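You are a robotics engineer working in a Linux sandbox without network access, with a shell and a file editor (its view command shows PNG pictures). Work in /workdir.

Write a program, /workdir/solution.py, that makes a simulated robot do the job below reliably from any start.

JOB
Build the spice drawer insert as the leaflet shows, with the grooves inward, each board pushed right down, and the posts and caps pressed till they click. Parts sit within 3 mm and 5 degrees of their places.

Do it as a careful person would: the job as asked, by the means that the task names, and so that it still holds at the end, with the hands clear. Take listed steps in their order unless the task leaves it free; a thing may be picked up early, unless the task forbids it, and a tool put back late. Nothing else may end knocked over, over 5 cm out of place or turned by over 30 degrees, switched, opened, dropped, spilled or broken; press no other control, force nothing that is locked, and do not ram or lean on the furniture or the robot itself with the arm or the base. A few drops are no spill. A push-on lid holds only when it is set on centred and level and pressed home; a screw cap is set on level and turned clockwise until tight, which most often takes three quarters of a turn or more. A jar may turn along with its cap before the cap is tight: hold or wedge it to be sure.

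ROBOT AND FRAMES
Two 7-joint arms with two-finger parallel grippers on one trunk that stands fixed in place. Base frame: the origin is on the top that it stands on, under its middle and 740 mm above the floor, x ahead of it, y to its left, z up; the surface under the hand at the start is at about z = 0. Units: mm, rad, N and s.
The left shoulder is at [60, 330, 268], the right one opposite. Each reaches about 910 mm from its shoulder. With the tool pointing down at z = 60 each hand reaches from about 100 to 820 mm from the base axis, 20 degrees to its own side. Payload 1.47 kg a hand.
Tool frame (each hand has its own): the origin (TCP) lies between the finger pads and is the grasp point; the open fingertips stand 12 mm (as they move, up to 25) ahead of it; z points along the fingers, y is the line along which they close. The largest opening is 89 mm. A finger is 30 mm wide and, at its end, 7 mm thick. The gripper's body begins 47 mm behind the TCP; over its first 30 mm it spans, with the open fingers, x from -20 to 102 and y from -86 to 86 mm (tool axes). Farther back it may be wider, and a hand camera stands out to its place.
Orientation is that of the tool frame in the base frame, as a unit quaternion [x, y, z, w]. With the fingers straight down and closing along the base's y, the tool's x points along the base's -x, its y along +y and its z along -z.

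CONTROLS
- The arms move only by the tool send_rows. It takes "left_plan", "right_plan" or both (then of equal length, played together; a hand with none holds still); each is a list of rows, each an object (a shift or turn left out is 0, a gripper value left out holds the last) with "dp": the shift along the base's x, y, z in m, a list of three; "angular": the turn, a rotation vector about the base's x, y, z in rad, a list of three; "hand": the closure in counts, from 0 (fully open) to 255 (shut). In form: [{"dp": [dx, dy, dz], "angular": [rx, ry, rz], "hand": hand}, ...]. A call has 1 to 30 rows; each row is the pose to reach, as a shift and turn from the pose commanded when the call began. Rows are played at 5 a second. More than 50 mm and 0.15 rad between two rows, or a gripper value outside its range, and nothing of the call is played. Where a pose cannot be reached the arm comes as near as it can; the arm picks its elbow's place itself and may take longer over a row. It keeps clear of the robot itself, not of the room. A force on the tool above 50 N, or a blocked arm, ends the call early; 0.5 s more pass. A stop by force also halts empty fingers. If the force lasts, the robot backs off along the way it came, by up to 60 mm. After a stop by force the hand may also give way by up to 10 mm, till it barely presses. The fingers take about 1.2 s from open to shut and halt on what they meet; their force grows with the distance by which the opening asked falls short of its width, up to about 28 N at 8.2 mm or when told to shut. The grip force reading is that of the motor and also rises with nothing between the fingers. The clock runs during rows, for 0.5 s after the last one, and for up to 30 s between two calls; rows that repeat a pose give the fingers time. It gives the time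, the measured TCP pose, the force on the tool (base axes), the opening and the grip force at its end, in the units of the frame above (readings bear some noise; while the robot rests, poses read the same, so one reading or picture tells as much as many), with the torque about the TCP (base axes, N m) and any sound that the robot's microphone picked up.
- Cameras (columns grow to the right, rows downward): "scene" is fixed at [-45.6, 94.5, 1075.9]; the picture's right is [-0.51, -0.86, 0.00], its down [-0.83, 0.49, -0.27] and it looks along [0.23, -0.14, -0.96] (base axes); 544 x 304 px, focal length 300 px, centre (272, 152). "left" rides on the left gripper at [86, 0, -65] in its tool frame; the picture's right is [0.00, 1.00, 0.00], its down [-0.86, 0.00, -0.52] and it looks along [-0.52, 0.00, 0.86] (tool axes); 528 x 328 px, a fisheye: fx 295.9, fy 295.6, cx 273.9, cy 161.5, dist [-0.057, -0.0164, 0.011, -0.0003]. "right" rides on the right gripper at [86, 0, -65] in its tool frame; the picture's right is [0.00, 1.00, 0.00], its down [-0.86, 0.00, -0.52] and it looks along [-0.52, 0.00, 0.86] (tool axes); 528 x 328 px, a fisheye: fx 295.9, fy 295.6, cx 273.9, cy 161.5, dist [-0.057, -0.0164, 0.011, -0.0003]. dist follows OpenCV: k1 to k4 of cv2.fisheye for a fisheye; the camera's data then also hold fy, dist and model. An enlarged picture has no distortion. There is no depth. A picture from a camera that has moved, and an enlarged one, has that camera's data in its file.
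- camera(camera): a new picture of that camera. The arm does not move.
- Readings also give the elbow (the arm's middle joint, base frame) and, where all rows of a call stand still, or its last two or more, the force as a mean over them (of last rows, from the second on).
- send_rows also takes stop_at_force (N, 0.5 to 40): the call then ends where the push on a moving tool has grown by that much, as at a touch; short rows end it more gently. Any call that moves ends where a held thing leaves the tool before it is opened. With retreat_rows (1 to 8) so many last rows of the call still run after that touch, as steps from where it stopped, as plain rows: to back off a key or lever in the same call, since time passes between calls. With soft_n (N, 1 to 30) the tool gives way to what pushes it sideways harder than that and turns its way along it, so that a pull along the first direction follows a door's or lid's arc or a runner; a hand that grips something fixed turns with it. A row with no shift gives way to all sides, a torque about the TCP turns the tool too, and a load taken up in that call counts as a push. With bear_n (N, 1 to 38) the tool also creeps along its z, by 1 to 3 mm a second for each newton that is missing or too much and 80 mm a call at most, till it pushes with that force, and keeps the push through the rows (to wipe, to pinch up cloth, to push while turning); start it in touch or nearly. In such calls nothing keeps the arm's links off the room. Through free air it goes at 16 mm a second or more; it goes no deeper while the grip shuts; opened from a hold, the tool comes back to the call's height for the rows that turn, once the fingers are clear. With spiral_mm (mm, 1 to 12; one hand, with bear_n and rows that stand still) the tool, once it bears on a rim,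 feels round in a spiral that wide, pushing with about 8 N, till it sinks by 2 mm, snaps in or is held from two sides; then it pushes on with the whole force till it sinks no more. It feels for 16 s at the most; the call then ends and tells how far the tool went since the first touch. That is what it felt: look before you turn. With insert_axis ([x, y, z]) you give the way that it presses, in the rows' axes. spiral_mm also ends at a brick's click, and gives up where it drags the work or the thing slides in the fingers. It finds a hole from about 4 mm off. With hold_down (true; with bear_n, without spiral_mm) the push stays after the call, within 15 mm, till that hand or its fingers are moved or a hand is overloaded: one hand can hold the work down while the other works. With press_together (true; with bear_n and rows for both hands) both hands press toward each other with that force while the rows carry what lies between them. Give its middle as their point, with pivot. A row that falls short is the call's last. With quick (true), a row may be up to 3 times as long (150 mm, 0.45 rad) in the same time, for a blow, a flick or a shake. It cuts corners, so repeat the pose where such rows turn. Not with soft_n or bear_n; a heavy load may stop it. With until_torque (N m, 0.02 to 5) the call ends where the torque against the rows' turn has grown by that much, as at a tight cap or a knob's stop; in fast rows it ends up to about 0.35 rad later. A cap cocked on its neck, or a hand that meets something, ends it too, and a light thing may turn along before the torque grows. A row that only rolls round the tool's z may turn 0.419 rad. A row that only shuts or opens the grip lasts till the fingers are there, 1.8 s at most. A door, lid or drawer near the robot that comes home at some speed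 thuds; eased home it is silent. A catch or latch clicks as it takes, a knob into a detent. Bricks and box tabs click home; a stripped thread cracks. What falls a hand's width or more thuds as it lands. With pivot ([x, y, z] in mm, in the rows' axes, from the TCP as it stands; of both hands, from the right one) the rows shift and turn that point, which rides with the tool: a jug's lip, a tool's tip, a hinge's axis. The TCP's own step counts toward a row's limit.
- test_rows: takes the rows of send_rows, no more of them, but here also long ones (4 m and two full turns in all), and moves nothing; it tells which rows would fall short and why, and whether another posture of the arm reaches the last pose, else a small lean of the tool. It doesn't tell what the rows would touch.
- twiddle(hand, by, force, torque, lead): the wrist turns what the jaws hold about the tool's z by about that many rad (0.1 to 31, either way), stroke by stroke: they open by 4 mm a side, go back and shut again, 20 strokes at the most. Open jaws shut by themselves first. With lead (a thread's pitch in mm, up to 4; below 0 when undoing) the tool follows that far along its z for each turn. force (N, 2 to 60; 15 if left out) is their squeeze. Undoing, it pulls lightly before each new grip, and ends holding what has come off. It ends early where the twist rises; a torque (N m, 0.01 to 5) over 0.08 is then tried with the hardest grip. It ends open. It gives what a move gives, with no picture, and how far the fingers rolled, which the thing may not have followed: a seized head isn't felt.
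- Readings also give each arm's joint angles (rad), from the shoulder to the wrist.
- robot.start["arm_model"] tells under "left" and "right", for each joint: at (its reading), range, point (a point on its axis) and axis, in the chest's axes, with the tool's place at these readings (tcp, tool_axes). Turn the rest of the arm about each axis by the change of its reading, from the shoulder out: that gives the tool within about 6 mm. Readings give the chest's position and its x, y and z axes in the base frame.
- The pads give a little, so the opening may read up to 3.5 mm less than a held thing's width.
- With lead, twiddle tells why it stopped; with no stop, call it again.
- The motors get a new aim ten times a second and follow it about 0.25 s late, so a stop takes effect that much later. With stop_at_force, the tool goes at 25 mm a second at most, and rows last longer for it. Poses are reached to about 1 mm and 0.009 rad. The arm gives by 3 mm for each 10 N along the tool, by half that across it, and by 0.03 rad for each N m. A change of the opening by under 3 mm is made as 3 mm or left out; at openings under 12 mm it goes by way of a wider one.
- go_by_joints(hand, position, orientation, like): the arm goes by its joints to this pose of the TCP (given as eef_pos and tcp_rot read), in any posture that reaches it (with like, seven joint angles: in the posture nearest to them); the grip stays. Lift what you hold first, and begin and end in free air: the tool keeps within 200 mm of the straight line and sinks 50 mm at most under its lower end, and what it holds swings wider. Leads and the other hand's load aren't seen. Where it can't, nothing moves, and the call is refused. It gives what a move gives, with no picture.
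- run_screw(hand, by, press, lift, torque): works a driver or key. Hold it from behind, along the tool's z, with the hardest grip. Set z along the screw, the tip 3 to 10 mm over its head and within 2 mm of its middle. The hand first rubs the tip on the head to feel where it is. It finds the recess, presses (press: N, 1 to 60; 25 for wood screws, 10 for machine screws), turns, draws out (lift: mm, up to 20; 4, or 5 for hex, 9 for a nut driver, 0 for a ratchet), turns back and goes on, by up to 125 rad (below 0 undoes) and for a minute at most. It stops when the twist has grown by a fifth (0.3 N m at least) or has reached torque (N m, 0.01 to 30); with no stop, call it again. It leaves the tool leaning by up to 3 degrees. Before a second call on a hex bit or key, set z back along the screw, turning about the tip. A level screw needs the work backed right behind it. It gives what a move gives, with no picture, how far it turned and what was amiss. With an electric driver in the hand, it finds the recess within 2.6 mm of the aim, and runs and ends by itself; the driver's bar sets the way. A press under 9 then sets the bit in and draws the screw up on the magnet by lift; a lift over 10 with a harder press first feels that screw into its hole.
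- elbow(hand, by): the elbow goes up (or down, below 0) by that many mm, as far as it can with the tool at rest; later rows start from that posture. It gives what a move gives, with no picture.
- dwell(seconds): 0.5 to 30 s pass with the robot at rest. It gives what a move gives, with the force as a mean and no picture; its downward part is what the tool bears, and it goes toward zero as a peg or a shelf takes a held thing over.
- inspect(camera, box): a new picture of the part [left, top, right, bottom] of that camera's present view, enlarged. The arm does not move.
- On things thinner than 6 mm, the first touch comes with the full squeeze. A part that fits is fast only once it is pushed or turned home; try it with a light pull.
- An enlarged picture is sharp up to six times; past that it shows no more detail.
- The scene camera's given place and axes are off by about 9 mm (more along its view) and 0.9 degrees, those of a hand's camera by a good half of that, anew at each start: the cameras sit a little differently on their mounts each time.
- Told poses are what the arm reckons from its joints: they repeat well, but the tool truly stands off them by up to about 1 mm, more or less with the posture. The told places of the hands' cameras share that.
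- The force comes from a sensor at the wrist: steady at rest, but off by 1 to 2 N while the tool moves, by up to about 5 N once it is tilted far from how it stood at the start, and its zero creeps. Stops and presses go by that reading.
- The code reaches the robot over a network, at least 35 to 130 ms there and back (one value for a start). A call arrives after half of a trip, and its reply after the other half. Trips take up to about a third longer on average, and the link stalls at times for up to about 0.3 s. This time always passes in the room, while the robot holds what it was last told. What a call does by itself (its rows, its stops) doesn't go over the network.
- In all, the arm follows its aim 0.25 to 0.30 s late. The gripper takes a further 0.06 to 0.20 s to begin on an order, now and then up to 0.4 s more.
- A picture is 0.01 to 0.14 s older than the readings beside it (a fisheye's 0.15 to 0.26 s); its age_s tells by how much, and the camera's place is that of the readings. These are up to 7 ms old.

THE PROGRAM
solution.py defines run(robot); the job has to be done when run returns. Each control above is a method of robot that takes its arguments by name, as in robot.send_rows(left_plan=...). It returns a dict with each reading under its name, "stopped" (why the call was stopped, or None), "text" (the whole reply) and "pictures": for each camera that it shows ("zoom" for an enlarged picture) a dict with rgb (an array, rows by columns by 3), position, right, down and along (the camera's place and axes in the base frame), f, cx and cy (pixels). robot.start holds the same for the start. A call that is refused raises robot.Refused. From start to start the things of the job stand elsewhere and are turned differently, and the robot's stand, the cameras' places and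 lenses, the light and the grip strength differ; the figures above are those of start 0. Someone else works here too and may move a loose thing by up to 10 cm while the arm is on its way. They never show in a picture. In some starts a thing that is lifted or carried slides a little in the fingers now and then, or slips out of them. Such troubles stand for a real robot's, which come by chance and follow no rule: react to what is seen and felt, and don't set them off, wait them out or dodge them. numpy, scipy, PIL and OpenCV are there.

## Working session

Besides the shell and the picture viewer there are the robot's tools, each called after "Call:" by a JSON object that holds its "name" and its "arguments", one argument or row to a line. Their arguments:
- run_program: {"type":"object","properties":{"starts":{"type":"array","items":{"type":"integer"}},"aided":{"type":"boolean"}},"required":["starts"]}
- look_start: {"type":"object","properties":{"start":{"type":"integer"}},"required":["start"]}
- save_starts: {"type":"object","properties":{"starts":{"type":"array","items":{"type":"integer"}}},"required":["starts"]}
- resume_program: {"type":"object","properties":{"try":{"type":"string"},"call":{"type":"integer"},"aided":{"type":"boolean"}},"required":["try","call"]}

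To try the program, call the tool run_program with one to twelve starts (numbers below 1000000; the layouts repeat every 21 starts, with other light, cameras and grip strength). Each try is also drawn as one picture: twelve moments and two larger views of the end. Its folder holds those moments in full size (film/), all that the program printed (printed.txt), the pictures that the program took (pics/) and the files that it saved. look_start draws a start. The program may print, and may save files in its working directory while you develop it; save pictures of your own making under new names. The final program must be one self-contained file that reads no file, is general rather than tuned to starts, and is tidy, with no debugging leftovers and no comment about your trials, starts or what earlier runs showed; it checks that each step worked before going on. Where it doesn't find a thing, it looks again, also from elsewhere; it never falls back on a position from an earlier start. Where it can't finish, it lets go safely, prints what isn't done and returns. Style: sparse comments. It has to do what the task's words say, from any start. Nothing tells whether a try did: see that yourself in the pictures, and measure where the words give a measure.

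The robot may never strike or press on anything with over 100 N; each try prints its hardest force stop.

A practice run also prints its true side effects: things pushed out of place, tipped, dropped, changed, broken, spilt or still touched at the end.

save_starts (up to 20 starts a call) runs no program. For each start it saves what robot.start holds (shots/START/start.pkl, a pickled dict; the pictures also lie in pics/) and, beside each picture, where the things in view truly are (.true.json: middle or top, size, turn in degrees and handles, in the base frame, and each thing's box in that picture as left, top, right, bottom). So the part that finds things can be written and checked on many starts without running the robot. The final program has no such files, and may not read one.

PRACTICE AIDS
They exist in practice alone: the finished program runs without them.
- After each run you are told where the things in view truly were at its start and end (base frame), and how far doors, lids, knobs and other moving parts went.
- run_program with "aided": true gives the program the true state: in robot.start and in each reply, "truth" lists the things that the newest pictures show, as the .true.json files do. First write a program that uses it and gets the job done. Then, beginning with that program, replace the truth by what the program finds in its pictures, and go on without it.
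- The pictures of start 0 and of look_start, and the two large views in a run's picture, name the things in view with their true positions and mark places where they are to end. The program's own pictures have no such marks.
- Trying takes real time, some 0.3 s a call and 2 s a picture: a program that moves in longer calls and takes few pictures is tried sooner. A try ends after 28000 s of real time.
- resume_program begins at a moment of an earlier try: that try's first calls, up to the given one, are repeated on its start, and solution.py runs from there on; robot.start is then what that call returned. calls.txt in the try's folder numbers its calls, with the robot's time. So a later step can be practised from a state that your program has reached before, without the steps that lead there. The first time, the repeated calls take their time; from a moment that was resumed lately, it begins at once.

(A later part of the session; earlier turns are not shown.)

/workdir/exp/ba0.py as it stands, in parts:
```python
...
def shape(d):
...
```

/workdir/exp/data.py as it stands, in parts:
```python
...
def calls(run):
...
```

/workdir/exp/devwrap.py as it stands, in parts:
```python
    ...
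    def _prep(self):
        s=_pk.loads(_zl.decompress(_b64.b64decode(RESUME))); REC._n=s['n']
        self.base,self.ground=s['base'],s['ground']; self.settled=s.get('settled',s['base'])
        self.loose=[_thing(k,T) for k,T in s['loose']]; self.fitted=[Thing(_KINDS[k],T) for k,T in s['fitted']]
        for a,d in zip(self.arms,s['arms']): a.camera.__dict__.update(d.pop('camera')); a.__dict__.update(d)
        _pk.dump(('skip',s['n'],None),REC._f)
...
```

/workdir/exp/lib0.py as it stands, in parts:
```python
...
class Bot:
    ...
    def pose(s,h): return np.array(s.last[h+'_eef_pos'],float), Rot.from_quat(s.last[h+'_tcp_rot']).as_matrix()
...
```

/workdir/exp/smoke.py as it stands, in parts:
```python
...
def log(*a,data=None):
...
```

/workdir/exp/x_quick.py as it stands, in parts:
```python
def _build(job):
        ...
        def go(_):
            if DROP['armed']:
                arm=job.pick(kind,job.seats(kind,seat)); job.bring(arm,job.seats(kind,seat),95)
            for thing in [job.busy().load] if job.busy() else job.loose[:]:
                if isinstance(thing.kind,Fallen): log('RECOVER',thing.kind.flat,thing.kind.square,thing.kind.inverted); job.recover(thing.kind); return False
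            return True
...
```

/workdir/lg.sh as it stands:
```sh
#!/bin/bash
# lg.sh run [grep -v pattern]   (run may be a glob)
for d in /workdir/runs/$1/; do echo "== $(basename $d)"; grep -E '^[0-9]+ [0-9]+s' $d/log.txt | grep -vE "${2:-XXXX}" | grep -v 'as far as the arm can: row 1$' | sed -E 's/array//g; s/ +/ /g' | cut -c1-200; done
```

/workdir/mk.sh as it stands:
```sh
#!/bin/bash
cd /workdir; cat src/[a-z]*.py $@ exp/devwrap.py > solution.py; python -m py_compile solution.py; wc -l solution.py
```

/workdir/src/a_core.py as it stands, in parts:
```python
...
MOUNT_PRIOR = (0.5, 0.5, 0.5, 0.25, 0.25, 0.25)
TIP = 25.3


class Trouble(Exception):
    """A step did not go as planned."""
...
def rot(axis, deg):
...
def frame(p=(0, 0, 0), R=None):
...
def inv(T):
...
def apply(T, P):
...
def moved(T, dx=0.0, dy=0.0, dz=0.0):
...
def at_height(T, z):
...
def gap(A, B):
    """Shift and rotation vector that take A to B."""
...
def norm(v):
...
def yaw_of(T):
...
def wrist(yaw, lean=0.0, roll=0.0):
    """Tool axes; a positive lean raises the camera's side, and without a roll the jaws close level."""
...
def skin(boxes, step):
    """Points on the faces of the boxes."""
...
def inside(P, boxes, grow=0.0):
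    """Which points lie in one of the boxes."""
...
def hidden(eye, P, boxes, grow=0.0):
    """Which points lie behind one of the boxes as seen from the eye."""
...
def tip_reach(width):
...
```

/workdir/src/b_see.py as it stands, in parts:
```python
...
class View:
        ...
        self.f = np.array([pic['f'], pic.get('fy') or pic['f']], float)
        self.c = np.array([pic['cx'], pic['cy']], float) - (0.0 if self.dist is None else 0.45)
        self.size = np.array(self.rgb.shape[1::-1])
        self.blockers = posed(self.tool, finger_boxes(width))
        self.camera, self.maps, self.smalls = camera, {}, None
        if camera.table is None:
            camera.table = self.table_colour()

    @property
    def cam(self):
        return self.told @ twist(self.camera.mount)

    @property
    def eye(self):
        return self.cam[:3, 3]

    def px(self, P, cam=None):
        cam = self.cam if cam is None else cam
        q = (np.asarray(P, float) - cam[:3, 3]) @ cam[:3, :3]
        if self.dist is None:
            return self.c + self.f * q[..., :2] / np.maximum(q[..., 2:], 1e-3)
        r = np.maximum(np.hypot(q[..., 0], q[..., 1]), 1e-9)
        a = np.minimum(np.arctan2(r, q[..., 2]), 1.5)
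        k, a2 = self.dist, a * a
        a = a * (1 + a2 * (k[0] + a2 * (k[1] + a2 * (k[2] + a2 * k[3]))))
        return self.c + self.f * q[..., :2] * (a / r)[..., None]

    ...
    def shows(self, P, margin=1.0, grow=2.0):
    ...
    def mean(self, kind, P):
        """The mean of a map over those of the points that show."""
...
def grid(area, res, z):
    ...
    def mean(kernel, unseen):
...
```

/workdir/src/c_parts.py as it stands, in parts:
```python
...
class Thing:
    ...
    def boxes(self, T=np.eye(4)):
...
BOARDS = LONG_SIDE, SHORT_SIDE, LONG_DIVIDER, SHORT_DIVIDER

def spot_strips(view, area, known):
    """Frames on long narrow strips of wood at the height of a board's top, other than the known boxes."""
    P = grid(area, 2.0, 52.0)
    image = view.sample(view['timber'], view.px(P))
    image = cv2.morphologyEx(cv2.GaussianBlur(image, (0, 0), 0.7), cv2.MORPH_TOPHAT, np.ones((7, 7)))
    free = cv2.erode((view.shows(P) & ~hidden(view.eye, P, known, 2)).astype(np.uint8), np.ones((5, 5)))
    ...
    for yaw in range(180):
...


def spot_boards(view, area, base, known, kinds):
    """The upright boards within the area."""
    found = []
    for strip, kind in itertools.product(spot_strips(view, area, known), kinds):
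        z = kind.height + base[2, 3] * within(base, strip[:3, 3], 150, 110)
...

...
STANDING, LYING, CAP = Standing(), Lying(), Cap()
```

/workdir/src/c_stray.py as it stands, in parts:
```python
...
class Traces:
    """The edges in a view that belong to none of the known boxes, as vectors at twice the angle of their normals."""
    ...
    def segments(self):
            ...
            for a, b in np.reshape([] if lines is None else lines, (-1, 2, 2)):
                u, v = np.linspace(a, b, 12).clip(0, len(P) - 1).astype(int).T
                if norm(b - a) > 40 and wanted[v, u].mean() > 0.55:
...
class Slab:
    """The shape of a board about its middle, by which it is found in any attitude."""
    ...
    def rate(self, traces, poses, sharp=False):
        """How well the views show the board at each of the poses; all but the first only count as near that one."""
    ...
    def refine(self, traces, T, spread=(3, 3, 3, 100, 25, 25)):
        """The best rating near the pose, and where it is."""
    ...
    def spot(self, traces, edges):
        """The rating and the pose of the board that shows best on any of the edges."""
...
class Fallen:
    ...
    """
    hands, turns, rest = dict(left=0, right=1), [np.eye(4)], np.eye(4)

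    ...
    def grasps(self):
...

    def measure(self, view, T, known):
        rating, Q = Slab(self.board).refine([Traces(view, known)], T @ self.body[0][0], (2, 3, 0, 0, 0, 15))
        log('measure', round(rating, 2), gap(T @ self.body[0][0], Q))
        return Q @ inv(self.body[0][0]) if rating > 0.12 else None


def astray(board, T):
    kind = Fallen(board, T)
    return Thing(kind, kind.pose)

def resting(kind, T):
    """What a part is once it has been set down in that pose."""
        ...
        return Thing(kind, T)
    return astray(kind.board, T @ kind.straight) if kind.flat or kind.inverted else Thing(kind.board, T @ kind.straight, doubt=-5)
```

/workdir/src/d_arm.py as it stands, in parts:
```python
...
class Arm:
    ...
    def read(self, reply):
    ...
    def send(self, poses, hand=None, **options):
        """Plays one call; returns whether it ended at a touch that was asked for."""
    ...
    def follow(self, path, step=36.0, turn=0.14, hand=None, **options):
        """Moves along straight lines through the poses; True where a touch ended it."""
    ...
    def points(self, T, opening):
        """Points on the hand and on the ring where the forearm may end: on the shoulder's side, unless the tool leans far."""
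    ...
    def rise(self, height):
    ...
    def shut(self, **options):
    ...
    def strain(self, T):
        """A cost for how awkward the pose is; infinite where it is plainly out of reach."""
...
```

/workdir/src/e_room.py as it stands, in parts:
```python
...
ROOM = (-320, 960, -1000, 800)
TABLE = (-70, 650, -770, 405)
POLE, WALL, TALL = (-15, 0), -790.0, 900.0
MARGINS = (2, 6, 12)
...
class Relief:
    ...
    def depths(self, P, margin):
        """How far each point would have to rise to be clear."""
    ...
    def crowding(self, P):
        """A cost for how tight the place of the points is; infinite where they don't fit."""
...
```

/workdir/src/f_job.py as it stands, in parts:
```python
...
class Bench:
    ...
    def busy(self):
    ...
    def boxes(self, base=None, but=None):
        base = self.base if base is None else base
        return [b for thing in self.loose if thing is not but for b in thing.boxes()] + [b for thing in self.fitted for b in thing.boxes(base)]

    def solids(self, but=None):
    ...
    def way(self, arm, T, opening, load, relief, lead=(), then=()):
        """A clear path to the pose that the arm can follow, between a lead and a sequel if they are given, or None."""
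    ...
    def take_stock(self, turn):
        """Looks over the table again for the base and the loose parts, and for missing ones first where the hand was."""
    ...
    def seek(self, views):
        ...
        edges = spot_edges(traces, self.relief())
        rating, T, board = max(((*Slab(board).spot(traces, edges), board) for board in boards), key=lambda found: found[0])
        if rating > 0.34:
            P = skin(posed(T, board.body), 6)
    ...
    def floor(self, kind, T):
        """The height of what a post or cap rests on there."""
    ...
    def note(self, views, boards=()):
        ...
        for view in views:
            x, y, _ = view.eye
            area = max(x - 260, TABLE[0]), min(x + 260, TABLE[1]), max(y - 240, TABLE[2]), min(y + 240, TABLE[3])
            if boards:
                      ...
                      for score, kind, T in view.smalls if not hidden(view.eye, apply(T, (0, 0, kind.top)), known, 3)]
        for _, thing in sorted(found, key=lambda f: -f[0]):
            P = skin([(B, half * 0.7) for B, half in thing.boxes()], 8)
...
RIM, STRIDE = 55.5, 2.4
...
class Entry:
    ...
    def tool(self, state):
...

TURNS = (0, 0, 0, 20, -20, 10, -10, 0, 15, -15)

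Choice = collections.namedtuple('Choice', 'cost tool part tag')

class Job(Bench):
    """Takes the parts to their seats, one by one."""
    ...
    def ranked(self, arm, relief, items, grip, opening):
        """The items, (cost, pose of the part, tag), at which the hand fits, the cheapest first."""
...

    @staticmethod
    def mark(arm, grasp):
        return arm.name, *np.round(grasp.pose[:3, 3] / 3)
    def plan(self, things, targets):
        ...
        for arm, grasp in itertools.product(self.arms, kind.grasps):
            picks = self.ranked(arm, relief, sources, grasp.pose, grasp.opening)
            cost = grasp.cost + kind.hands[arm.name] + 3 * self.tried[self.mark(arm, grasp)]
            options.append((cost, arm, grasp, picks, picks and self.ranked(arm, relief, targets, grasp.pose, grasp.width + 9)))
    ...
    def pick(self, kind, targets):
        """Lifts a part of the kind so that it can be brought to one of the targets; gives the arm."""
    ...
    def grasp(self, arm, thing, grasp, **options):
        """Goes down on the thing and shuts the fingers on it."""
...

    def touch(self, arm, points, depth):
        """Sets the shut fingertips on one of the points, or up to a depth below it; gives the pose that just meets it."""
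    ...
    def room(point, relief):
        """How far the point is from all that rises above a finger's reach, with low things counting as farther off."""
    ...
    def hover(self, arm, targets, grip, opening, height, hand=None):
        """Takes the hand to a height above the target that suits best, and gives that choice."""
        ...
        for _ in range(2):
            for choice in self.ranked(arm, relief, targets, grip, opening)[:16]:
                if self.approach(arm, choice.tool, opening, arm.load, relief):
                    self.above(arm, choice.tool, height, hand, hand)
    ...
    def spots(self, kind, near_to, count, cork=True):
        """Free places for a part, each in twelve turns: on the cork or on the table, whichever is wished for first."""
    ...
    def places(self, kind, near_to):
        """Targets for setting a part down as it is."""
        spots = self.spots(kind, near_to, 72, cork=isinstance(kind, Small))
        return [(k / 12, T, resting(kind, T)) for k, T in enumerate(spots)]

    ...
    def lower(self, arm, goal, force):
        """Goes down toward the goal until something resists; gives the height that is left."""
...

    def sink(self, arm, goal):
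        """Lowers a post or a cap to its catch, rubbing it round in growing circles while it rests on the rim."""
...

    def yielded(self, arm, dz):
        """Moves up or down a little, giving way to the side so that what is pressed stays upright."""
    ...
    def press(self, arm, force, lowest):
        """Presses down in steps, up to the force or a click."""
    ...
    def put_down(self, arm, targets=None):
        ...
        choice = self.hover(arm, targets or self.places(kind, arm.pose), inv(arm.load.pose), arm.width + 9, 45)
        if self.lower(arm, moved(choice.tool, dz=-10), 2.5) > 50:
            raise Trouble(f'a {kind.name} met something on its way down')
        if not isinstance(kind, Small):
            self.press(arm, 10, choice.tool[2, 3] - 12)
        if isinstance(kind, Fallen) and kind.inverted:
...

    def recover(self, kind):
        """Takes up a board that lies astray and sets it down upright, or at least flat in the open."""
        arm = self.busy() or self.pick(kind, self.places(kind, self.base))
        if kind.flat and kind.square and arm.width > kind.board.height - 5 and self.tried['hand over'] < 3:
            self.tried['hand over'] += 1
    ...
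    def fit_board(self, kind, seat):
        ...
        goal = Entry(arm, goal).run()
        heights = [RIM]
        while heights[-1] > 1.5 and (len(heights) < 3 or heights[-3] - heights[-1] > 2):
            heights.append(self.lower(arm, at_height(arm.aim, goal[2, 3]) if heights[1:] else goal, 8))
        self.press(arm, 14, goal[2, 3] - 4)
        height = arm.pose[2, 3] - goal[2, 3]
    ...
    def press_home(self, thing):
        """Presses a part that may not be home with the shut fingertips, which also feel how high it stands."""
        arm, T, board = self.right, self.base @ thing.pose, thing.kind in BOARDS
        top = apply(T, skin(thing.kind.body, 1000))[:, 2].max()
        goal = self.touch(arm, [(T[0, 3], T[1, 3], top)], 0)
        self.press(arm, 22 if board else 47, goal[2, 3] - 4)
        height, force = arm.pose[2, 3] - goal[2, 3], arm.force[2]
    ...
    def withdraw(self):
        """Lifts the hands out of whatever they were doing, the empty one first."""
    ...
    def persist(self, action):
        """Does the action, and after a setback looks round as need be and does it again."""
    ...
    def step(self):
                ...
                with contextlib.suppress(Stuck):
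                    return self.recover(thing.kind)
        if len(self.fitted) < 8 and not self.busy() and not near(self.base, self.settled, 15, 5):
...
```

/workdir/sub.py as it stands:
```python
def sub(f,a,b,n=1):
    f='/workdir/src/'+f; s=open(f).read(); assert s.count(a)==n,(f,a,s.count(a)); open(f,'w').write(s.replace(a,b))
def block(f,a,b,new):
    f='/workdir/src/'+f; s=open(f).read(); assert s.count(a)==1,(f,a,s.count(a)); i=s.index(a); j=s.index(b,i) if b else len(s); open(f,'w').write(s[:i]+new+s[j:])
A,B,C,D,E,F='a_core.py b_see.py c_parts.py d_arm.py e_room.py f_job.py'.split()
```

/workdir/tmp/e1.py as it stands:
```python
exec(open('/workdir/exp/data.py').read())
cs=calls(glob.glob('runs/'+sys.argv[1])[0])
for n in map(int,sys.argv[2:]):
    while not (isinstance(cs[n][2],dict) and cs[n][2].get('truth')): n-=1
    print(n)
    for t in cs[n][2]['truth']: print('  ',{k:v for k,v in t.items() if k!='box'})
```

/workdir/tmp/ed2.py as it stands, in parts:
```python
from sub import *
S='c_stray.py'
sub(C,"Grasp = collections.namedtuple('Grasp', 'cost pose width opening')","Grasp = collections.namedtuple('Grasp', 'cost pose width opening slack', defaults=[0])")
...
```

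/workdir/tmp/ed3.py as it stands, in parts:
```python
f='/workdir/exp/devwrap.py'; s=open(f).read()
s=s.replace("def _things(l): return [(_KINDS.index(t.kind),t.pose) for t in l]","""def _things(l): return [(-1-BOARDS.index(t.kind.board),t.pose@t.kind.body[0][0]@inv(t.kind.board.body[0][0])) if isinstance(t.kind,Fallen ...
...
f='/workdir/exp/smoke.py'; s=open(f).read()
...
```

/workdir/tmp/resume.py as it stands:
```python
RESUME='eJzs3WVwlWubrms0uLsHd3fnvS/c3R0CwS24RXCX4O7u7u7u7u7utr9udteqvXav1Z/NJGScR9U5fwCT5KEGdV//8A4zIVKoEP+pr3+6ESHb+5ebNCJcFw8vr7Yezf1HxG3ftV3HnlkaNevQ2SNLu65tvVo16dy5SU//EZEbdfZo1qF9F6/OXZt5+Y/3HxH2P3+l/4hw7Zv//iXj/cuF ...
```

```bash
cd /workdir && cp -r src old/src_036 && cat > tmp/ed1.py <<'E'
from sub import *
S='c_stray.py'
sub(S,"u, v = np.linspace(a, b, 12).clip(0, len(P) - 1).astype(int).T","u, v = np.linspace(a, b, 12).clip(0, min(P.shape[:2]) - 1).astype(int).T")
sub(S,"hands, turns, rest = dict(left=0, right=1), [np.eye(4)], np.eye(4)","hands, turns, rest = dict(left=0, right=1), [np.eye(4)], frame((0, 0, 8))")
block(S,"    def measure(self, view, T, known):","\n\ndef astray",'''    def measure(self, view, T, known):
        slab, traces, middle = Slab(self.board), [Traces(view, known)], T @ self.body[0][0]
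        before, (rating, Q) = slab.rate(traces, middle[None], True)[0], slab.refine(traces, middle, (2, 3, 0, 0, 0, 15))
        log('measure', round(before, 2), round(rating, 2), gap(middle, Q))
        return None if max(before, rating) < 0.12 else Q @ inv(self.body[0][0]) if rating > before + 0.05 else T
''')
block(S,"    return astray(kind.board, T @ kind.straight) if kind.flat",None,'''    T = T @ inv(kind.rest) @ kind.straight
    return astray(kind.board, T) if kind.flat or kind.inverted else Thing(kind.board, T, doubt=-5)


''')
sub(B,'''    def px(self, P, cam=None):''','''    @property
    def area(self):
        """The part of the table that lies near enough to show well."""
        x, y, _ = self.eye
        return max(x - 260, TABLE[0]), min(x + 260, TABLE[1]), max(y - 240, TABLE[2]), min(y + 240, TABLE[3])

    def px(self, P, cam=None):''')
sub(E,"TABLE = (-70, 650, -770, 405)\n","")
sub(A,"TIP = 25.3\n","TIP = 25.3\nTABLE = (-70, 650, -770, 405)\n")
sub(C,"def spot_strips(view, area, known):","def spot_strips(view, known):")
sub(C,"P = grid(area, 2.0, 52.0)","P = grid(view.area, 2.0, 52.0)")
sub(C,'''def spot_boards(view, area, base, known, kinds):
    """The upright boards within the area."""
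    found = []
    for strip, kind in itertools.product(spot_strips(view, area, known), kinds):''','''def spot_boards(view, base, known, kinds):
    """The upright boards of those kinds that the view shows."""
    found = []
    for strip, kind in itertools.product(spot_strips(view, known) if kinds else (), kinds):''')
block(F,"            x, y, _ = view.eye\n            area","        for _, thing in sorted(found",'''            found += [(2 + thing.kind.length / 1000 - norm(thing.pose[:2, 3] - view.eye[:2]) / 10000, thing)
                      for thing in spot_boards(view, self.base, known, boards)]
            if view.smalls is None:
                view.smalls = [(score, kind, T) for kind in (LYING, STANDING, CAP) for score, T in kind.spot(view, view.area)]
            found += [(score - norm(T[:2, 3] - view.eye[:2]) / 1000, Thing(kind, at_height(T, self.floor(kind, T))))
                      for score, kind, T in view.smalls if not hidden(view.eye, apply(T, (0, 0, kind.top)), known, 3)]
''')
sub(F,'''        rating, T, board = max(((*Slab(board).spot(traces, edges), board) for board in boards), key=lambda found: found[0])
''','''        found = [(*Slab(board).spot(traces, edges), board) for board in boards]
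        found += [(0.4, thing.pose, thing.kind) for view in views[::-1]
                  for thing in spot_boards(view, self.base, self.solids(), [board for board in boards if board.grooves])]
        rating, T, board = max(found, key=lambda f: f[0])
''')
sub(F,'''return [b for thing in self.loose if thing is not but for b in thing.boxes()] + [b for thing in self.fitted for b in thing.boxes(base)]''',
 '''return [b for things, T in ((self.loose, np.eye(4)), (self.fitted, base)) for thing in things if thing is not but for b in thing.boxes(T)]''')
sub(F,'''    @staticmethod
    def mark(''','''    def holds(self, arm, relief, sources, grasp):
        """The ranked ways to use the grasp on one of the sources with nothing else between the jaws."""
        between = grid((-15, 16, -grasp.opening / 2, grasp.opening / 2), 3.0, tip_reach(grasp.opening) - 4)
        return [c for c in self.ranked(arm, relief, sources, grasp.pose, grasp.opening)
                if not (isinstance(c.tag.kind, Fallen) and inside(apply(c.tool, between), self.boxes(but=c.tag)).any())]

    @staticmethod
    def mark(''')
sub(F,"picks = self.ranked(arm, relief, sources, grasp.pose, grasp.opening)\n","picks = self.holds(arm, relief, sources, grasp)\n")
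block(F,"    def touch(self, arm, points, depth):","    @staticmethod\n    def room",'''    def touch(self, arm, thing, T, offsets, depth, shift=(0, 0, 0)):
        """Sets the shut fingertips on the thing's top, or up to a depth below it, where they have room to shift.

        Gives the tool pose that just meets the top.
        """
        P, others, tips = skin(thing.kind.body, 3), self.relief(but=thing), []
        top = P[P[:, 2] > P[:, 2].max() - 1].mean(0)
        for offset, yaw, lean in itertools.product(offsets, range(0, 360, 15), (0, 10, -10, 20, -20)):
            Q = frame(apply(T, top + offset), wrist(yaw, lean)) @ frame((14 * np.sign(lean), 0, -TIP))
            if arm.strain(Q) < np.inf:
                P = arm.points(Q, 0)
                tips.append((norm(offset) ** 0.5 / 2 + abs(lean) / 4 + others.crowding(P) + others.crowding(P + shift), moved(Q, dz=8), Q))
        goal = self.hover(arm, tips, np.eye(4), 0, 35, 0).tag
        arm.shut()
        self.lower(arm, moved(goal, dz=-depth), 4)
        return goal

    def drag(self, thing):
        """Pulls a part under the shut fingertips to where a hand can take it more easily; False if there is no such way."""
        kind, relief, P = thing.kind, self.relief(but=thing), skin(thing.boxes(), 6) + (0, 0, 2)

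        def cost(heading, shift):
            blocked = [(relief.depths(P + t * shift, 2) > 0).mean() for t in (0, 0.4, 0.7, 1)]
            if max(blocked) > blocked[0] + 0.02 or self.tried['drag', heading]:
                return np.inf
            poses = [(0, moved(thing.pose, *shift) @ turn, thing) for turn in kind.turns[::3]]
            ease = min((choice.cost + grasp.cost for arm, grasp in itertools.product(self.arms, kind.grasps[::1 + len(kind.grasps) // 50])
                        for choice in self.holds(arm, relief, poses, grasp)), default=30)
            return ease - min(self.room(thing.pose[:3, 3] + shift, relief), 150) / 10 + norm(shift) / 30

        ways = [(heading, rot('z', yaw_of(thing.pose) + heading) @ (length, 0, 0)) for heading in range(0, 360, 30) for length in (25, 60)]
        best, heading, shift = min(((cost(*way), *way) for way in ways), key=lambda way: way[0])
        log('drag', kind.name, thing.pose[:3, 3], best, heading, shift)
        if best == np.inf or self.tried['drag'] > 3:
            return False
        self.tried.update(['drag', ('drag', heading)])
        offsets = [(x * kind.body[0][1][0], y, 0) for x in (0, 0.5, -0.5) for y in (0, 4, -4)]
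        for arm in sorted(self.arms, key=lambda arm: abs(norm(thing.pose[:3, 3] - arm.shoulder) - 480)):
            try:
                self.touch(arm, thing, thing.pose, offsets, 10, shift)
            except Trouble:
                self.withdraw()
                continue
            arm.send([arm.aim] * 2, bear_n=8)
            with contextlib.suppress(Short):
                arm.follow([moved(arm.aim, *shift)], 4, bear_n=8)
            arm.rise(50)
            thing.pose = moved(thing.pose, *shift)
            return True
        return False

''')
sub(F,'''            for choice in self.ranked(arm, relief, targets, grip, opening)[:16]:
''','''            choices = self.ranked(arm, relief, targets, grip, opening)
            for choice in choices[:12] + choices[12::len(choices) // 12 + 1]:
''')
sub(F,'''        spots = self.spots(kind, near_to, 72, cork=isinstance(kind, Small))
        return [(k / 12, T, resting(kind, T)) for k, T in enumerate(spots)]''','''        spots = self.spots(kind, near_to, 300, cork=isinstance(kind, Small))
        return [(k / 24, T, resting(kind, T)) for k, T in enumerate(spots)]''')
sub(F,"if self.lower(arm, moved(choice.tool, dz=-10), 2.5) > 50:","if self.lower(arm, moved(choice.tool, dz=-18), 2.5) > 55:")
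sub(F,"self.press(arm, 10, choice.tool[2, 3] - 12)","self.press(arm, 10, choice.tool[2, 3] - 20)")
sub(F,'''    def recover(self, kind):
        """Takes up a board that lies astray and sets it down upright, or at least flat in the open."""
        arm = self.busy() or self.pick(kind, self.places(kind, self.base))
''','''    def recover(self, thing):
        """Takes up a board that lies astray and sets it down upright, or at least flat in the open."""
        kind = thing.kind
        arm = self.pick(kind, [(0, moved(thing.pose, dz=80), None)])
''')
sub(F,"return self.recover(thing.kind)","return self.recover(thing)")
block(F,"    def sink(self, arm, goal):","    def yielded(",'''    def rub(self, arm, middle, radius, start):
        """Rubs the load round a circle on what it rests on."""
        middle = at_height(middle, arm.pose[2, 3] - 3)
        arm.send([middle] + [moved(middle, *(rot('z', start + a) @ (radius, 0, 0))) for a in range(0, 361, 30)] + [middle])
        log('rub', radius, round(middle[2, 3] + 3 - arm.pose[2, 3], 1), arm.force)

    def sink(self, arm, goal):
        """Lowers a post or a cap to its catch, rubbing it round in growing circles while it rests on the rim."""
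        kind = arm.load.kind
        for k, (radius, start) in enumerate(RUBS):
            height = self.lower(arm, goal, 5)
            if height < kind.rim - 3.5 or arm.clicked:
                return
            if height > kind.rim + 3:
                break
            goal = goal if k else at_height(arm.aim, goal[2, 3])
            self.rub(arm, goal, radius, start)
        raise Trouble(f'a {kind.name} did not go in')

''')
sub(F,"TURNS = (0, 0, 0, 20, -20, 10, -10, 0, 15, -15)\n","TURNS = (0, 0, 0, 20, -20, 10, -10, 0, 15, -15)\nRUBS = list(itertools.product((1.2, 2.2, 3.4, 4.6), (0, 180)))\n")
block(F,"        heights = [RIM]\n","        self.press(arm, 14,",'''        height = self.lower(arm, goal, 8)
        for radius, start in RUBS[1:6]:
            if height > 18:
                self.rub(arm, arm.aim, radius, start)
            if height > 1.5:
                height = self.lower(arm, at_height(arm.aim, goal[2, 3]), 8)
''')
sub(F,'''        arm, T, board = self.right, self.base @ thing.pose, thing.kind in BOARDS
        top = apply(T, skin(thing.kind.body, 1000))[:, 2].max()
        goal = self.touch(arm, [(T[0, 3], T[1, 3], top)], 0)
''','''        arm, board = self.right, thing.kind in BOARDS
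        goal = self.touch(arm, thing, self.base @ thing.pose, [(0, 0, 0)], 0)
''')
E
PYTHONPATH=. python tmp/ed1.py && sed -i 's/job.recover(thing.kind)/job.recover(thing)/' exp/x_quick.py && cat exp/smoke.py && ./mk.sh
```

```text
# runs the job from a checkpoint on a stub robot, to catch plain errors
exec(open('/workdir/exp/data.py').read())
import base64,zlib
run,n=sys.argv[1],sys.argv[2]
cs=calls(run); s=pickle.loads(zlib.decompress(base64.b64decode(open(f'{run}/ck_{n}.txt').read())))
KS=[STANDING,LYING,CAP,*BOARDS]
last=[c for c in cs if c[0]=='camera'][-1]
def log(*a,data=None):
    if a[0] in('TROUBLE','slide','SETBACK','drag'): print(*a)
class Fake:
    Refused=KeyError
    def __init__(s): s.start=cs[0][2]; s.r=dict(cs[int(n)][2]); s.r['text']='heard: snap'; s.r['stopped']=None; s.calls=0
    def put(s,h,T): s.r[h+'_eef_pos']=T[:3,3]; s.r[h+'_tcp_rot']=Rotation.from_matrix(T[:3,:3]).as_quat(); s.r[h+'_joint angles']=[0]*7; s.r[h+'_elbow']=[0,0,500]; s.calls+=1; return dict(s.r)
    def send_rows(s,**k):
        h='left' if 'left_plan' in k else 'right'; rows=k[h+'_plan']; assert len(rows)<=30
        P=np.array([[0]*6]+[r['dp']+r['angular'] for r in rows]); assert norm(np.diff(P[:,:3],axis=0)).max()<0.05,P
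        if 'hand' in rows[-1]: s.r[h+'_grip_width']=max(88.7-0.3495*rows[-1]['hand'],(75 if 86<s.r[h+'_grip_width']<88 else WIDTH[0]) if rows[-1]['hand']>250 else 0)
        a=job.arms[h=='right']
        return s.put(h,nudged(a.aim,np.r_[1000*P[-1,:3],P[-1,3:]]))
    def test_rows(s,**k): assert len(list(k.values())[0])<=30; s.calls+=1; return dict(text='every row is in reach')
    def go_by_joints(s,hand,position,orientation,like): return s.put(hand,frame(position,Rotation.from_quat(orientation).as_matrix()))
    def dwell(s,**k): return dict(s.r)
    def elbow(s,**k): return dict(s.r)
WIDTH=[22]
def look(arm):
    v=view_of(last,{last[1]['camera']:arm.camera}); v.told=arm.pose@LENS; v.tool=arm.pose; return v
Arm.look=look
Arm.zoom=lambda arm,view,*a,**k: view
def examine(self,arm,thing): WIDTH[0]=thing.kind.board.height if getattr(thing.kind,'flat',0) else thing.kind.width; return thing.pose
Bench.examine=examine; Bench.track=lambda *a,**k: True
_fit=fit
def fit(views,outline,T,*a,**k): return T,1.0
Entry.abut=lambda s: None
robot=Fake(); robot.r['left_ft_force']=robot.r['right_ft_force']=[0,0,20]; job=Job(robot)
job.base,job.ground=s['base'],s['ground']
job.loose=[Thing(KS[k],T) for k,T in s['loose']]; job.fitted=[Thing(KS[k],T) for k,T in s['fitted']]
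for a,d in zip(job.arms,s['arms']): a.camera.__dict__.update(d.pop('camera')); a.__dict__.update(d); a.offset=np.zeros(6)
_ho=Job.hand_over
def ho(job,g): WIDTH[0]=g.load.kind.width; print('hand over'); return _ho(job,g)
Job.hand_over=ho
if len(sys.argv)>3:
    t=next(t for t in job.loose if t.kind is LONG_DIVIDER); job.loose.remove(t); roll=float(sys.argv[3])
    m=t.kind.body[0][0]; job.loose.append(astray(t.kind,job.base@frame((0,0,25*abs(np.cos(np.radians(roll)))+2.5),rot('x',roll))@inv(m)))
    print('drag',job.drag(next(t for t in job.loose if t.kind is CAP)), job.drag(job.loose[-1]))
job.ready=True; Job.find_base=lambda *a: None; Job.take_stock=lambda *a: sys.exit("stock")
t=time.time(); job.build(); print('ok',len(job.fitted),robot.calls,'calls',round(time.time()-t),'s')
2100 solution.py
```

```bash
cd /workdir && (timeout 250 python -u exp/smoke.py runs/024_start9 82 70 > tmp/s1.txt 2>&1 & timeout 250 python -u exp/smoke.py runs/024_start9 82 175 > tmp/s2.txt 2>&1; wait); tail -8 tmp/s1.txt tmp/s2.txt; grep -nE 'TEST|DROPPED|found|SETBACK|RECOVER' runs/036_start4/log.txt runs/036_start8/log.txt | cut -c1-170 | head -40; ls runs/036_start4/ | head -20
```

```text
runs/036_start4/log.txt:5:87 110s TEST short divider
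runs/036_start4/log.txt:8:102 141s DROPPED short divider 5 13 [ 309.41 -309.4   134.85]
runs/036_start4/log.txt:9:102 141s SETBACK a short divider was let go
runs/036_start4/log.txt:15:159 216s found short divider 0.5 [ 275.62 -397.26   38.44] 1 tilt 0
runs/036_start4/log.txt:17:159 216s RECOVER False True False
runs/036_start4/log.txt:53:230 308s TEST long side
runs/036_start4/log.txt:56:245 323s DROPPED long side 1 14 [284.01 -20.6  104.75]
runs/036_start4/log.txt:57:245 323s SETBACK a long side was let go
runs/036_start4/log.txt:64:296 395s found long side 0.55 [309.1   34.89  34.33] -180 tilt 37
runs/036_start4/log.txt:66:296 395s RECOVER False False False
runs/036_start4/log.txt:68:314 427s SETBACK no long side can be taken
runs/036_start4/log.txt:92:427 590s found long side 0.46 [309.31  33.8   33.57] -180 tilt 37
runs/036_start4/log.txt:94:427 590s RECOVER False False False
runs/036_start4/log.txt:96:447 625s SETBACK no long side can be taken
runs/036_start4/log.txt:123:568 794s found long side 0.36 [309.84  38.02  35.66] -1 tilt 46
runs/036_start4/log.txt:125:568 794s RECOVER True False False
runs/036_start4/log.txt:130:589 847s SETBACK the right hand cannot get to its place
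runs/036_start4/log.txt:131:596 852s SETBACK the right hand cannot get to its place
runs/036_start4/log.txt:132:597 853s RECOVER True False False
runs/036_start4/log.txt:133:603 857s SETBACK the right hand cannot get to its place
runs/036_start4/log.txt:134:604 857s RECOVER True False False
runs/036_start4/log.txt:135:610 861s SETBACK the right hand cannot get to its place
runs/036_start4/log.txt:136:611 862s RECOVER True False False
runs/036_start4/log.txt:137:617 866s SETBACK the right hand cannot get to its place
runs/036_start4/log.txt:138:624 871s SETBACK the right hand cannot get to its place
runs/036_start4/log.txt:139:625 871s RECOVER True False False
runs/036_start4/log.txt:140:631 875s SETBACK the right hand cannot get to its place
runs/036_start8/log.txt:6:84 103s TEST long divider
runs/036_start8/log.txt:9:99 133s DROPPED long divider 1 15 [296.82  47.62 133.63]
runs/036_start8/log.txt:10:99 133s SETBACK a long divider was let go
runs/036_start8/log.txt:18:160 213s found long divider 0.51 [310.75 106.55  29.69] -180 tilt 44
runs/036_start8/log.txt:20:160 213s RECOVER False False False
runs/036_start8/log.txt:32:193 276s SETBACK a long divider is not where it was
runs/036_start8/log.txt:38:247 343s found long divider 0.4 [383.04 299.78  16.34] -31 tilt 0
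runs/036_start8/log.txt:41:255 366s SETBACK a long divider is not where it was
runs/036_start8/log.txt:49:308 436s found long divider 0.45 [381.55 297.3   24.84] 150 tilt 1
runs/036_start8/log.txt:70:365 526s SETBACK no long divider can be taken
runs/036_start8/log.txt:78:421 610s found long divider 0.45 [381.27 297.84  23.98] 150 tilt 2
runs/036_start8/log.txt:99:484 710s SETBACK no long divider can be taken
runs/036_start8/log.txt:107:541 803s found long divider 0.51 [381.14 297.17  24.98] 150 tilt 1
calls.pkl
calls.txt
data.pkl
film
film.png
log.txt
pics
printed.txt
solution.pytail: option used in invalid context -- 8
```

```bash
cd /workdir && tail -n 8 tmp/s1.txt; tail -n 8 tmp/s2.txt; ./lg.sh 036_start8 'track|held|in hand|align|skipped|base ' | sed -n 5,60p; python tmp/e1.py 036_start8 300; cat tmp/show.py
```

```text
drag cap [ 288. -654.    0.] -14.166494360081094 30 [21.65 12.5   0.  ]
drag long divider [ 314.75 -188.46   11.32] -11.916303277065218 90 [-24.13  -6.55   0.  ]
drag True True
hand over
ok 17 738 calls 9 s
drag cap [ 288. -654.    0.] -14.166494360081094 30 [21.65 12.5   0.  ]
drag long divider [ 314.75 -188.46   13.7 ] -12.916923270390708 0 [-6.55 24.13  0.  ]
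drag True True
setback: a long divider that was upside down has been laid flat
SETBACK a long divider that was upside down has been laid flat
stock
84 103s TEST long divider
86 103s plan right long divider 0 [0. 0.6 1.2] [310. 91.] [-180. -0. -0.] [-93. -0. -0.]
95 130s grip long divider 5 4.8 [ 0.29 0.23 -0.17] [0. 0.1 0.4]
99 133s DROPPED long divider 1 15 [296.82 47.62 133.63]
99 133s SETBACK a long divider was let go
139 182s missing {'long divider': 1} [297.32 48.02]
160 213s spot long divider 17 [0.41, 0.42, 0.5, 0.42, 0.41]
160 213s slots [0.6, 77.5]
160 213s found long divider 0.51 [310.75 106.55 29.69] -180 tilt 44
160 213s loose [('capC', 4), ('long dividerB', 1), ('long dividerF', 1), ('long sideB', 2), ('postL', 3), ('postS', 1), ('short dividerB', 3), ('short sideB', 2)]
160 213s RECOVER False False False
164 241s plan left long divider 0 [1. 3. 0.3] [311. 112.] [-180. 0. -0.] [150. -0. -0.]
168 246s measure 0.32 (([-1.34, -0.48, -0. ]), ([ 0., 0., -0.]))
173 257s grip long divider 27.6 31.2 [0.12 0.13 0.64] [-0.7 2.5 3.2]
178 264s lower 17.1 [ 0. 0.2 -0.9] [-0.02 0. 0. ] False
179 264s press 55.2 [-0.1 0.1 -0.7] False
180 265s press 54.1 [-0.2 0.3 0.2] False
181 266s press 53.6 [ 0. -0.4 1.4] False
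182 267s press 53.6 [-0.3 -1.3 4.2] False
183 268s press 53.6 [-1.5 0.9 7.8] False
184 268s press 53.6 [-3.4 -0.9 12.7] False
189 272s plan left long divider 0 [ 4. -4.5 0. ] [380. 300.] [150. -0. -0.] [87. -0. -0.]
193 276s SETBACK a long divider is not where it was
225 312s missing {'long divider': 1} [379.55 300.5 ]
247 343s spot long divider 40 [0.4, 0.25, 0.38, 0.33, 0.35]
247 343s slots [11.4, 0.0]
247 343s found long divider 0.4 [383.04 299.78 16.34] -31 tilt 0
247 343s loose [('capC', 4), ('long dividerB', 1), ('long dividerF', 1), ('long sideB', 2), ('postL', 3), ('postS', 1), ('short dividerB', 3), ('short sideB', 2)]
251 360s plan right long divider 0 [0. 0.7 1.2] [310. 126.] [-180. -0. -0.] [-93. -0. -0.]
255 366s SETBACK a long divider is not where it was
290 407s missing {'long divider': 2} [310.92 125.87]
308 436s spot long divider 16 [0.44, 0.45, 0.43, 0.18, 0.14]
308 436s slots [22.4, 0.2]
308 436s found long divider 0.45 [381.55 297.3 24.84] 150 tilt 1
308 436s spot long divider 3 [0.18, 0.14, -0.18]
308 436s slots [2.3, 3.3]
308 436s missing {'long divider': 1} [ 250.66 -187.47]
327 474s spot long divider 5 [0.17, 0.15, 0.16, 0.17, -0.12]
327 474s slots [2.9, 5.2]
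327 474s missing {'long divider': 1} (340, -470)
347 498s spot long divider 9 [0.19, 0.22, 0.2, 0.17, 0.15]
347 498s slots [0.2, 8.3]
347 498s missing {'long divider': 1} (360, 130)
365 526s spot long divider 11 [0.19, 0.22, 0.2, 0.22, 0.2]
365 526s slots [2.7, 0.1]
365 526s loose [('capC', 4), ('long dividerF', 1), ('long sideB', 2), ('postL', 3), ('postS', 1), ('short dividerB', 3), ('short sideB', 2)]
365 526s SETBACK no long divider can be taken
393 572s missing {'post': 1, 'long divider': 2} [400.61 150.21]
421 610s spot long divider 28 [0.46, 0.38, 0.38, 0.31, 0.04]
421 610s slots [24.9, 0.8]
421 610s found long divider 0.45 [381.27 297.84 23.98] 150 tilt 2
421 610s spot long divider 10 [0.23, 0.18, 0.17, 0.25, 0.16]
421 610s slots [1.6, 1.5]
421 610s missing {'post': 1, 'long divider': 1} [ 250.7 -187.49]
441 653s spot long divider 7 [0.2, 0.2, 0.17, 0.16, 0.22]
441 653s slots [0.9, 4.3]
300
   {'name': 'insert base', 'centre': [250.0, -188.0, 6.0], 'size': [300.0, 220.0, 12.0], 'yaw': -93.0, 'tilt': 0, 'foot_top_z': [0.0, 12.0]}
   {'name': 'long side', 'centre': [310.0, 55.0, 28.0], 'size': [256.0, 8.0, 55.0], 'yaw': 0.0, 'tilt': 0, 'foot_top_z': [0.0, 55.0]}
   {'name': 'short side', 'centre': [275.0, -380.0, 28.0], 'size': [176.0, 8.0, 55.0], 'yaw': 0.0, 'tilt': 0, 'foot_top_z': [0.0, 55.0]}
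   {'name': 'long divider', 'centre': [383.0, 301.0, 25.0], 'size': [266.0, 5.0, 50.0], 'yaw': -30.0, 'tilt': 0, 'foot_top_z': [0.0, 50.0]}
   {'name': 'long side', 'centre': [310.0, 20.0, 28.0], 'size': [256.0, 8.0, 55.0], 'yaw': 0.0, 'tilt': 0, 'foot_top_z': [0.0, 55.0]}
   {'name': 'short side', 'centre': [275.0, -415.0, 28.0], 'size': [176.0, 8.0, 55.0], 'yaw': -180.0, 'tilt': 0, 'foot_top_z': [0.0, 55.0]}
   {'name': 'long divider', 'centre': [380.0, 296.0, 25.0], 'size': [266.0, 5.0, 50.0], 'yaw': -30.0, 'tilt': 0, 'foot_top_z': [0.0, 50.0]}
   {'name': 'short divider', 'centre': [275.0, -450.0, 25.0], 'size': [186.0, 5.0, 50.0], 'yaw': 0.0, 'tilt': 0, 'foot_top_z': [0.0, 50.0]}
   {'name': 'short divider', 'centre': [275.0, -485.0, 25.0], 'size': [186.0, 5.0, 50.0], 'yaw': 0.0, 'tilt': 0, 'foot_top_z': [0.0, 50.0]}
   {'name': 'short divider', 'centre': [275.0, -520.0, 25.0], 'size': [186.0, 5.0, 50.0], 'yaw': 0.0, 'tilt': 0, 'foot_top_z': [0.0, 50.0]}
   {'name': 'corner post', 'centre': [200.0, 190.0, 39.0], 'size': [22.0, 22.0, 75.0], 'yaw': -90.0, 'tilt': 0, 'foot_top_z': [1.0, 76.0]}
   {'name': 'post cap', 'centre': [237.0, -642.0, 8.0], 'size': [27.0, 27.0, 15.0], 'yaw': -116.0, 'tilt': 0, 'foot_top_z': [0.0, 15.0]}
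   {'name': 'corner post', 'centre': [219.0, 272.0, 11.0], 'size': [22.0, 22.0, 75.0], 'yaw': -13.0, 'tilt': 90, 'foot_top_z': [0.0, 22.0]}
   {'name': 'post cap', 'centre': [361.0, -646.0, 8.0], 'size': [27.0, 27.0, 15.0], 'yaw': 80.0, 'tilt': 0, 'foot_top_z': [0.0, 15.0]}
   {'name': 'corner post', 'centre': [322.0, 245.0, 11.0], 'size': [22.0, 22.0, 75.0], 'yaw': -6.0, 'tilt': 90, 'foot_top_z': [0.0, 22.0]}
   {'name': 'post cap', 'centre': [404.0, -567.0, 8.0], 'size': [27.0, 27.0, 15.0], 'yaw': -125.0, 'tilt': 0, 'foot_top_z': [0.0, 15.0]}
exec(open('/workdir/exp/data.py').read())
# show.py run n n n ... : pictures at or before these calls
cs=calls(glob.glob('runs/'+sys.argv[1])[0]); ims=[]
for n in map(int,sys.argv[2:]):
    while cs[n][0] not in ('camera','inspect'): n-=1
    p=list(cs[n][2]['pictures'].values())[0]; im=cv2.imdecode(p['rgb'],1)[...,::-1].copy()
    im=cv2.resize(im,(round(im.shape[1]*328/im.shape[0]),328)); cv2.putText(im,str(n),(5,15),0,0.5,(0,255,255),1); ims.append(im)
rows=[[]]
for im in ims:
    if sum(i.shape[1] for i in rows[-1])+im.shape[1]>1600: rows.append([])
    rows[-1].append(im)
W=max(sum(i.shape[1] for i in r) for r in rows)
cv2.imwrite('tmp/s.png',np.vstack([np.hstack(r+[np.zeros((328,W-sum(i.shape[1] for i in r),3),np.uint8)]) for r in rows]))
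```

```bash
cd /workdir && sed -n 60,80p exp/data.py; cat > exp/mkres.py <<'E'
# mkres.py run:call ... : writes tmp/resume.py with the states at those calls (checkpoints or 'found' records)
exec(open('/workdir/exp/data.py').read())
import base64,zlib
out={}
for a in sys.argv[1:]:
    run,n=a.split(':'); run='runs/'+run; n=int(n)
    if os.path.exists(f'{run}/ck_{n}.txt'): s=open(f'{run}/ck_{n}.txt').read()
    else:
        f=open(run+'/data.pkl','rb')
        while True:
            r=pickle.load(f)
            if r[0]==n and isinstance(r[2],dict): break
        s=base64.b64encode(zlib.compress(pickle.dumps(r[2]))).decode()
    cs=calls(run); k=n
    while 't' not in cs[k][2]: k-=1
    out[cs[k][2]['t']]=s; print(a,cs[n][0],cs[k][2]['t'])
open('tmp/resume.py','w').write('RESUME=%r\n'%out)
E
python - <<'E'
s=open('/workdir/exp/devwrap.py').read()
s=s.replace("_b64.b64decode(RESUME)","_b64.b64decode(RESUME[min(RESUME,key=lambda t:abs(t-REC.start.get('t',0)))])")
open('/workdir/exp/devwrap.py','w').write(s)
E
cat > rs.sh <<'E'
#!/bin/bash
# rs.sh extra.py|- run:call ... : build a solution that resumes at those checkpoints
cd /workdir; x=$1; shift; [ $x = - ] && x=; python exp/mkres.py $@ && ./mk.sh $x tmp/resume.py
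E
cat > exp/x_rec.py <<'E'

def _build(job):
    def go(_):
        if not any(t and isinstance(t.kind,Fallen) for t in job.loose+[a.load for a in job.arms]): return True
        for thing in [job.busy().load] if job.busy() else job.loose[:]:
            if isinstance(thing.kind,Fallen): log('RECOVER',thing.kind.flat,thing.kind.square,thing.kind.inverted); job.recover(thing); return False
    for _ in range(5):
        if job.persist(go): break
    job.take_stock(0)
Job.build=_build
TURNS=TURNS[:4]
E
./rs.sh exp/x_rec.py 036_start8:160 036_start4:296; sed -n 158,162p runs/036_start8/calls.txt
```

```text
def records(run):
    f=open(run+'/data.pkl','rb'); out=[]
    while True:
        try: out.append(pickle.load(f))
        except Exception: return out
def view_at(cs,n,mounts):
    while cs[n][0] not in ('camera','inspect'): n-=1
    cams={}
    for k,(m,t) in mounts.items(): cams[k]=Camera(); cams[k].mount=m; cams[k].table=t
    return view_of(cs[n],cams)
KINDS={'Standing':STANDING,'Lying':LYING,'Cap':CAP}
036_start8:160 test_rows 213.3
036_start4:296 camera 395.2
2112 solution.py
158 213.5 s test_rows
159 213.6 s test_rows
160 213.6 s test_rows
161 236.2 s test_rows
162 240.8 s send_rows
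```

```bash
cd /workdir && sed -i "s/print(a,cs\[n\]\[0\],cs\[k\]\[2\]\['t'\])/print(a,'resume at call',k,cs[k][0],cs[k][2]['t'])/" exp/mkres.py && ./rs.sh exp/x_rec.py 036_start8:160 036_start4:296
```

```text
036_start8:160 resume at call 155 dwell 213.3
036_start4:296 resume at call 295 dwell 395.2
2112 solution.py
```

Call:
{"name": "resume_program", "arguments": {
  "try": "036_start8",
  "call": 155,
  "aided": true
}}

```text
start 8: the program ran to its end; ended at 660 s after 309 calls; force stops 0; side effects: none; picture: runs/037_start8/film.png
truly, at the start (base frame, mm): insert base middle [250.0, -188.0, 6.0], turned -93.0 degrees; long side middle [310.0, 55.0, 28.0], turned 0.0 degrees; short side middle [275.0, -380.0, 28.0], turned 0.0 degrees; long divider middle [310.0, 125.0, 25.0], turned 0.0 degrees; long side middle [310.0, 20.0, 28.0], turned 0.0 degrees; short side middle [275.0, -415.0, 28.0], turned -180.0 degrees; long divider middle [310.0, 90.0, 25.0], turned 0.0 degrees; short divider middle [275.0, -450.0, 25.0], turned 0.0 degrees; short divider middle [275.0, -485.0, 25.0], turned 0.0 degrees; short divider middle [275.0, -520.0, 25.0], turned 0.0 degrees; corner post middle [200.0, 190.0, 39.0], turned -90.0 degrees; post cap middle [237.0, -642.0, 8.0], turned -116.0 degrees; corner post middle [219.0, 272.0, 11.0], turned -13.0 degrees; post cap middle [361.0, -646.0, 8.0], turned 80.0 degrees; corner post middle [322.0, 245.0, 11.0], turned -6.0 degrees; post cap middle [404.0, -567.0, 8.0], turned -125.0 degrees
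truly, at the end (base frame, mm): insert base middle [250.0, -188.0, 6.0], turned -93.0 degrees; long side middle [310.0, 55.0, 28.0], turned 0.0 degrees; short side middle [275.0, -380.0, 28.0], turned 0.0 degrees; long divider middle [320.0, 125.0, 25.0], turned 0.0 degrees; long side middle [310.0, 20.0, 28.0], turned 0.0 degrees; short side middle [275.0, -415.0, 28.0], turned -180.0 degrees; long divider middle [348.0, 90.0, 25.0], turned 0.0 degrees; short divider middle [275.0, -450.0, 25.0], turned 0.0 degrees; short divider middle [275.0, -485.0, 25.0], turned 0.0 degrees; short divider middle [275.0, -520.0, 25.0], turned 0.0 degrees; corner post middle [200.0, 190.0, 39.0], turned -90.0 degrees; post cap middle [237.0, -642.0, 8.0], turned -116.0 degrees; corner post middle [219.0, 272.0, 11.0], turned -13.0 degrees; post cap middle [361.0, -646.0, 8.0], turned 80.0 degrees; corner post middle [322.0, 245.0, 11.0], turned -6.0 degrees; post cap middle [404.0, -567.0, 8.0], turned -125.0 degrees
setback: a long divider is not where it was
setback: a long divider is not where it was
setback: a long divider is not where it was
setback: a long divider is not where it was
gave up: a long divider is not where it was
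not fitted: 4 x post, 2 x long side, 2 x short side, 2 x long divider, 3 x short divider, 4 x cap
```

Call:
{"name": "resume_program", "arguments": {
  "try": "036_start4",
  "call": 295,
  "aided": true
}}

```text
start 4: the program ran to its end; ended at 827 s after 281 calls; force stops 0; side effects: none; picture: runs/038_start4/film.png
truly, at the start (base frame, mm): insert base middle [290.0, -166.0, 6.0], turned -95.0 degrees; long side middle [310.0, 55.0, 28.0], turned 0.0 degrees; short side middle [275.0, -380.0, 28.0], turned 0.0 degrees; long divider middle [310.0, 125.0, 25.0], turned 0.0 degrees; long side middle [310.0, 20.0, 28.0], turned 0.0 degrees; short side middle [275.0, -415.0, 28.0], turned -180.0 degrees; long divider middle [310.0, 90.0, 25.0], turned 0.0 degrees; short divider middle [275.0, -450.0, 25.0], turned 0.0 degrees; short divider middle [275.0, -485.0, 25.0], turned 0.0 degrees; short divider middle [275.0, -520.0, 25.0], turned 0.0 degrees; corner post middle [18.0, 159.0, 11.0], turned 77.0 degrees; post cap middle [77.0, -614.0, 8.0], turned 42.0 degrees; corner post middle [156.0, 278.0, 11.0], turned -117.0 degrees; post cap middle [157.0, -612.0, 8.0], turned -8.0 degrees; corner post middle [309.0, 255.0, 11.0], turned -97.0 degrees; post cap middle [298.0, -697.0, 8.0], turned 79.0 degrees
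truly, at the end (base frame, mm): insert base middle [290.0, -166.0, 6.0], turned -95.0 degrees; long side middle [310.0, 56.0, 28.0], turned 0.0 degrees; short side middle [275.0, -380.0, 28.0], turned 0.0 degrees; long divider middle [310.0, 125.0, 25.0], turned 0.0 degrees; long side middle [307.0, 35.0, 34.0], turned 0.0 degrees; short side middle [275.0, -415.0, 28.0], turned -180.0 degrees; long divider middle [310.0, 90.0, 25.0], turned 0.0 degrees; short divider middle [275.0, -450.0, 25.0], turned 0.0 degrees; short divider middle [420.0, -381.0, 25.0], turned -90.0 degrees; short divider middle [275.0, -520.0, 25.0], turned 0.0 degrees; corner post middle [18.0, 159.0, 11.0], turned 77.0 degrees; post cap middle [77.0, -614.0, 8.0], turned 42.0 degrees; corner post middle [156.0, 278.0, 11.0], turned -117.0 degrees; post cap middle [157.0, -612.0, 8.0], turned -8.0 degrees; corner post middle [309.0, 255.0, 11.0], turned -97.0 degrees; post cap middle [298.0, -697.0, 8.0], turned 79.0 degrees
setback: a long side is not where it was
setback: a long side is not where it was
setback: a long side is not where it was
setback: a long side is not where it was
gave up: a long side is not where it was
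not fitted: 4 x post, 2 x long side, 2 x short side, 2 x long divider, 3 x short divider, 4 x cap
```

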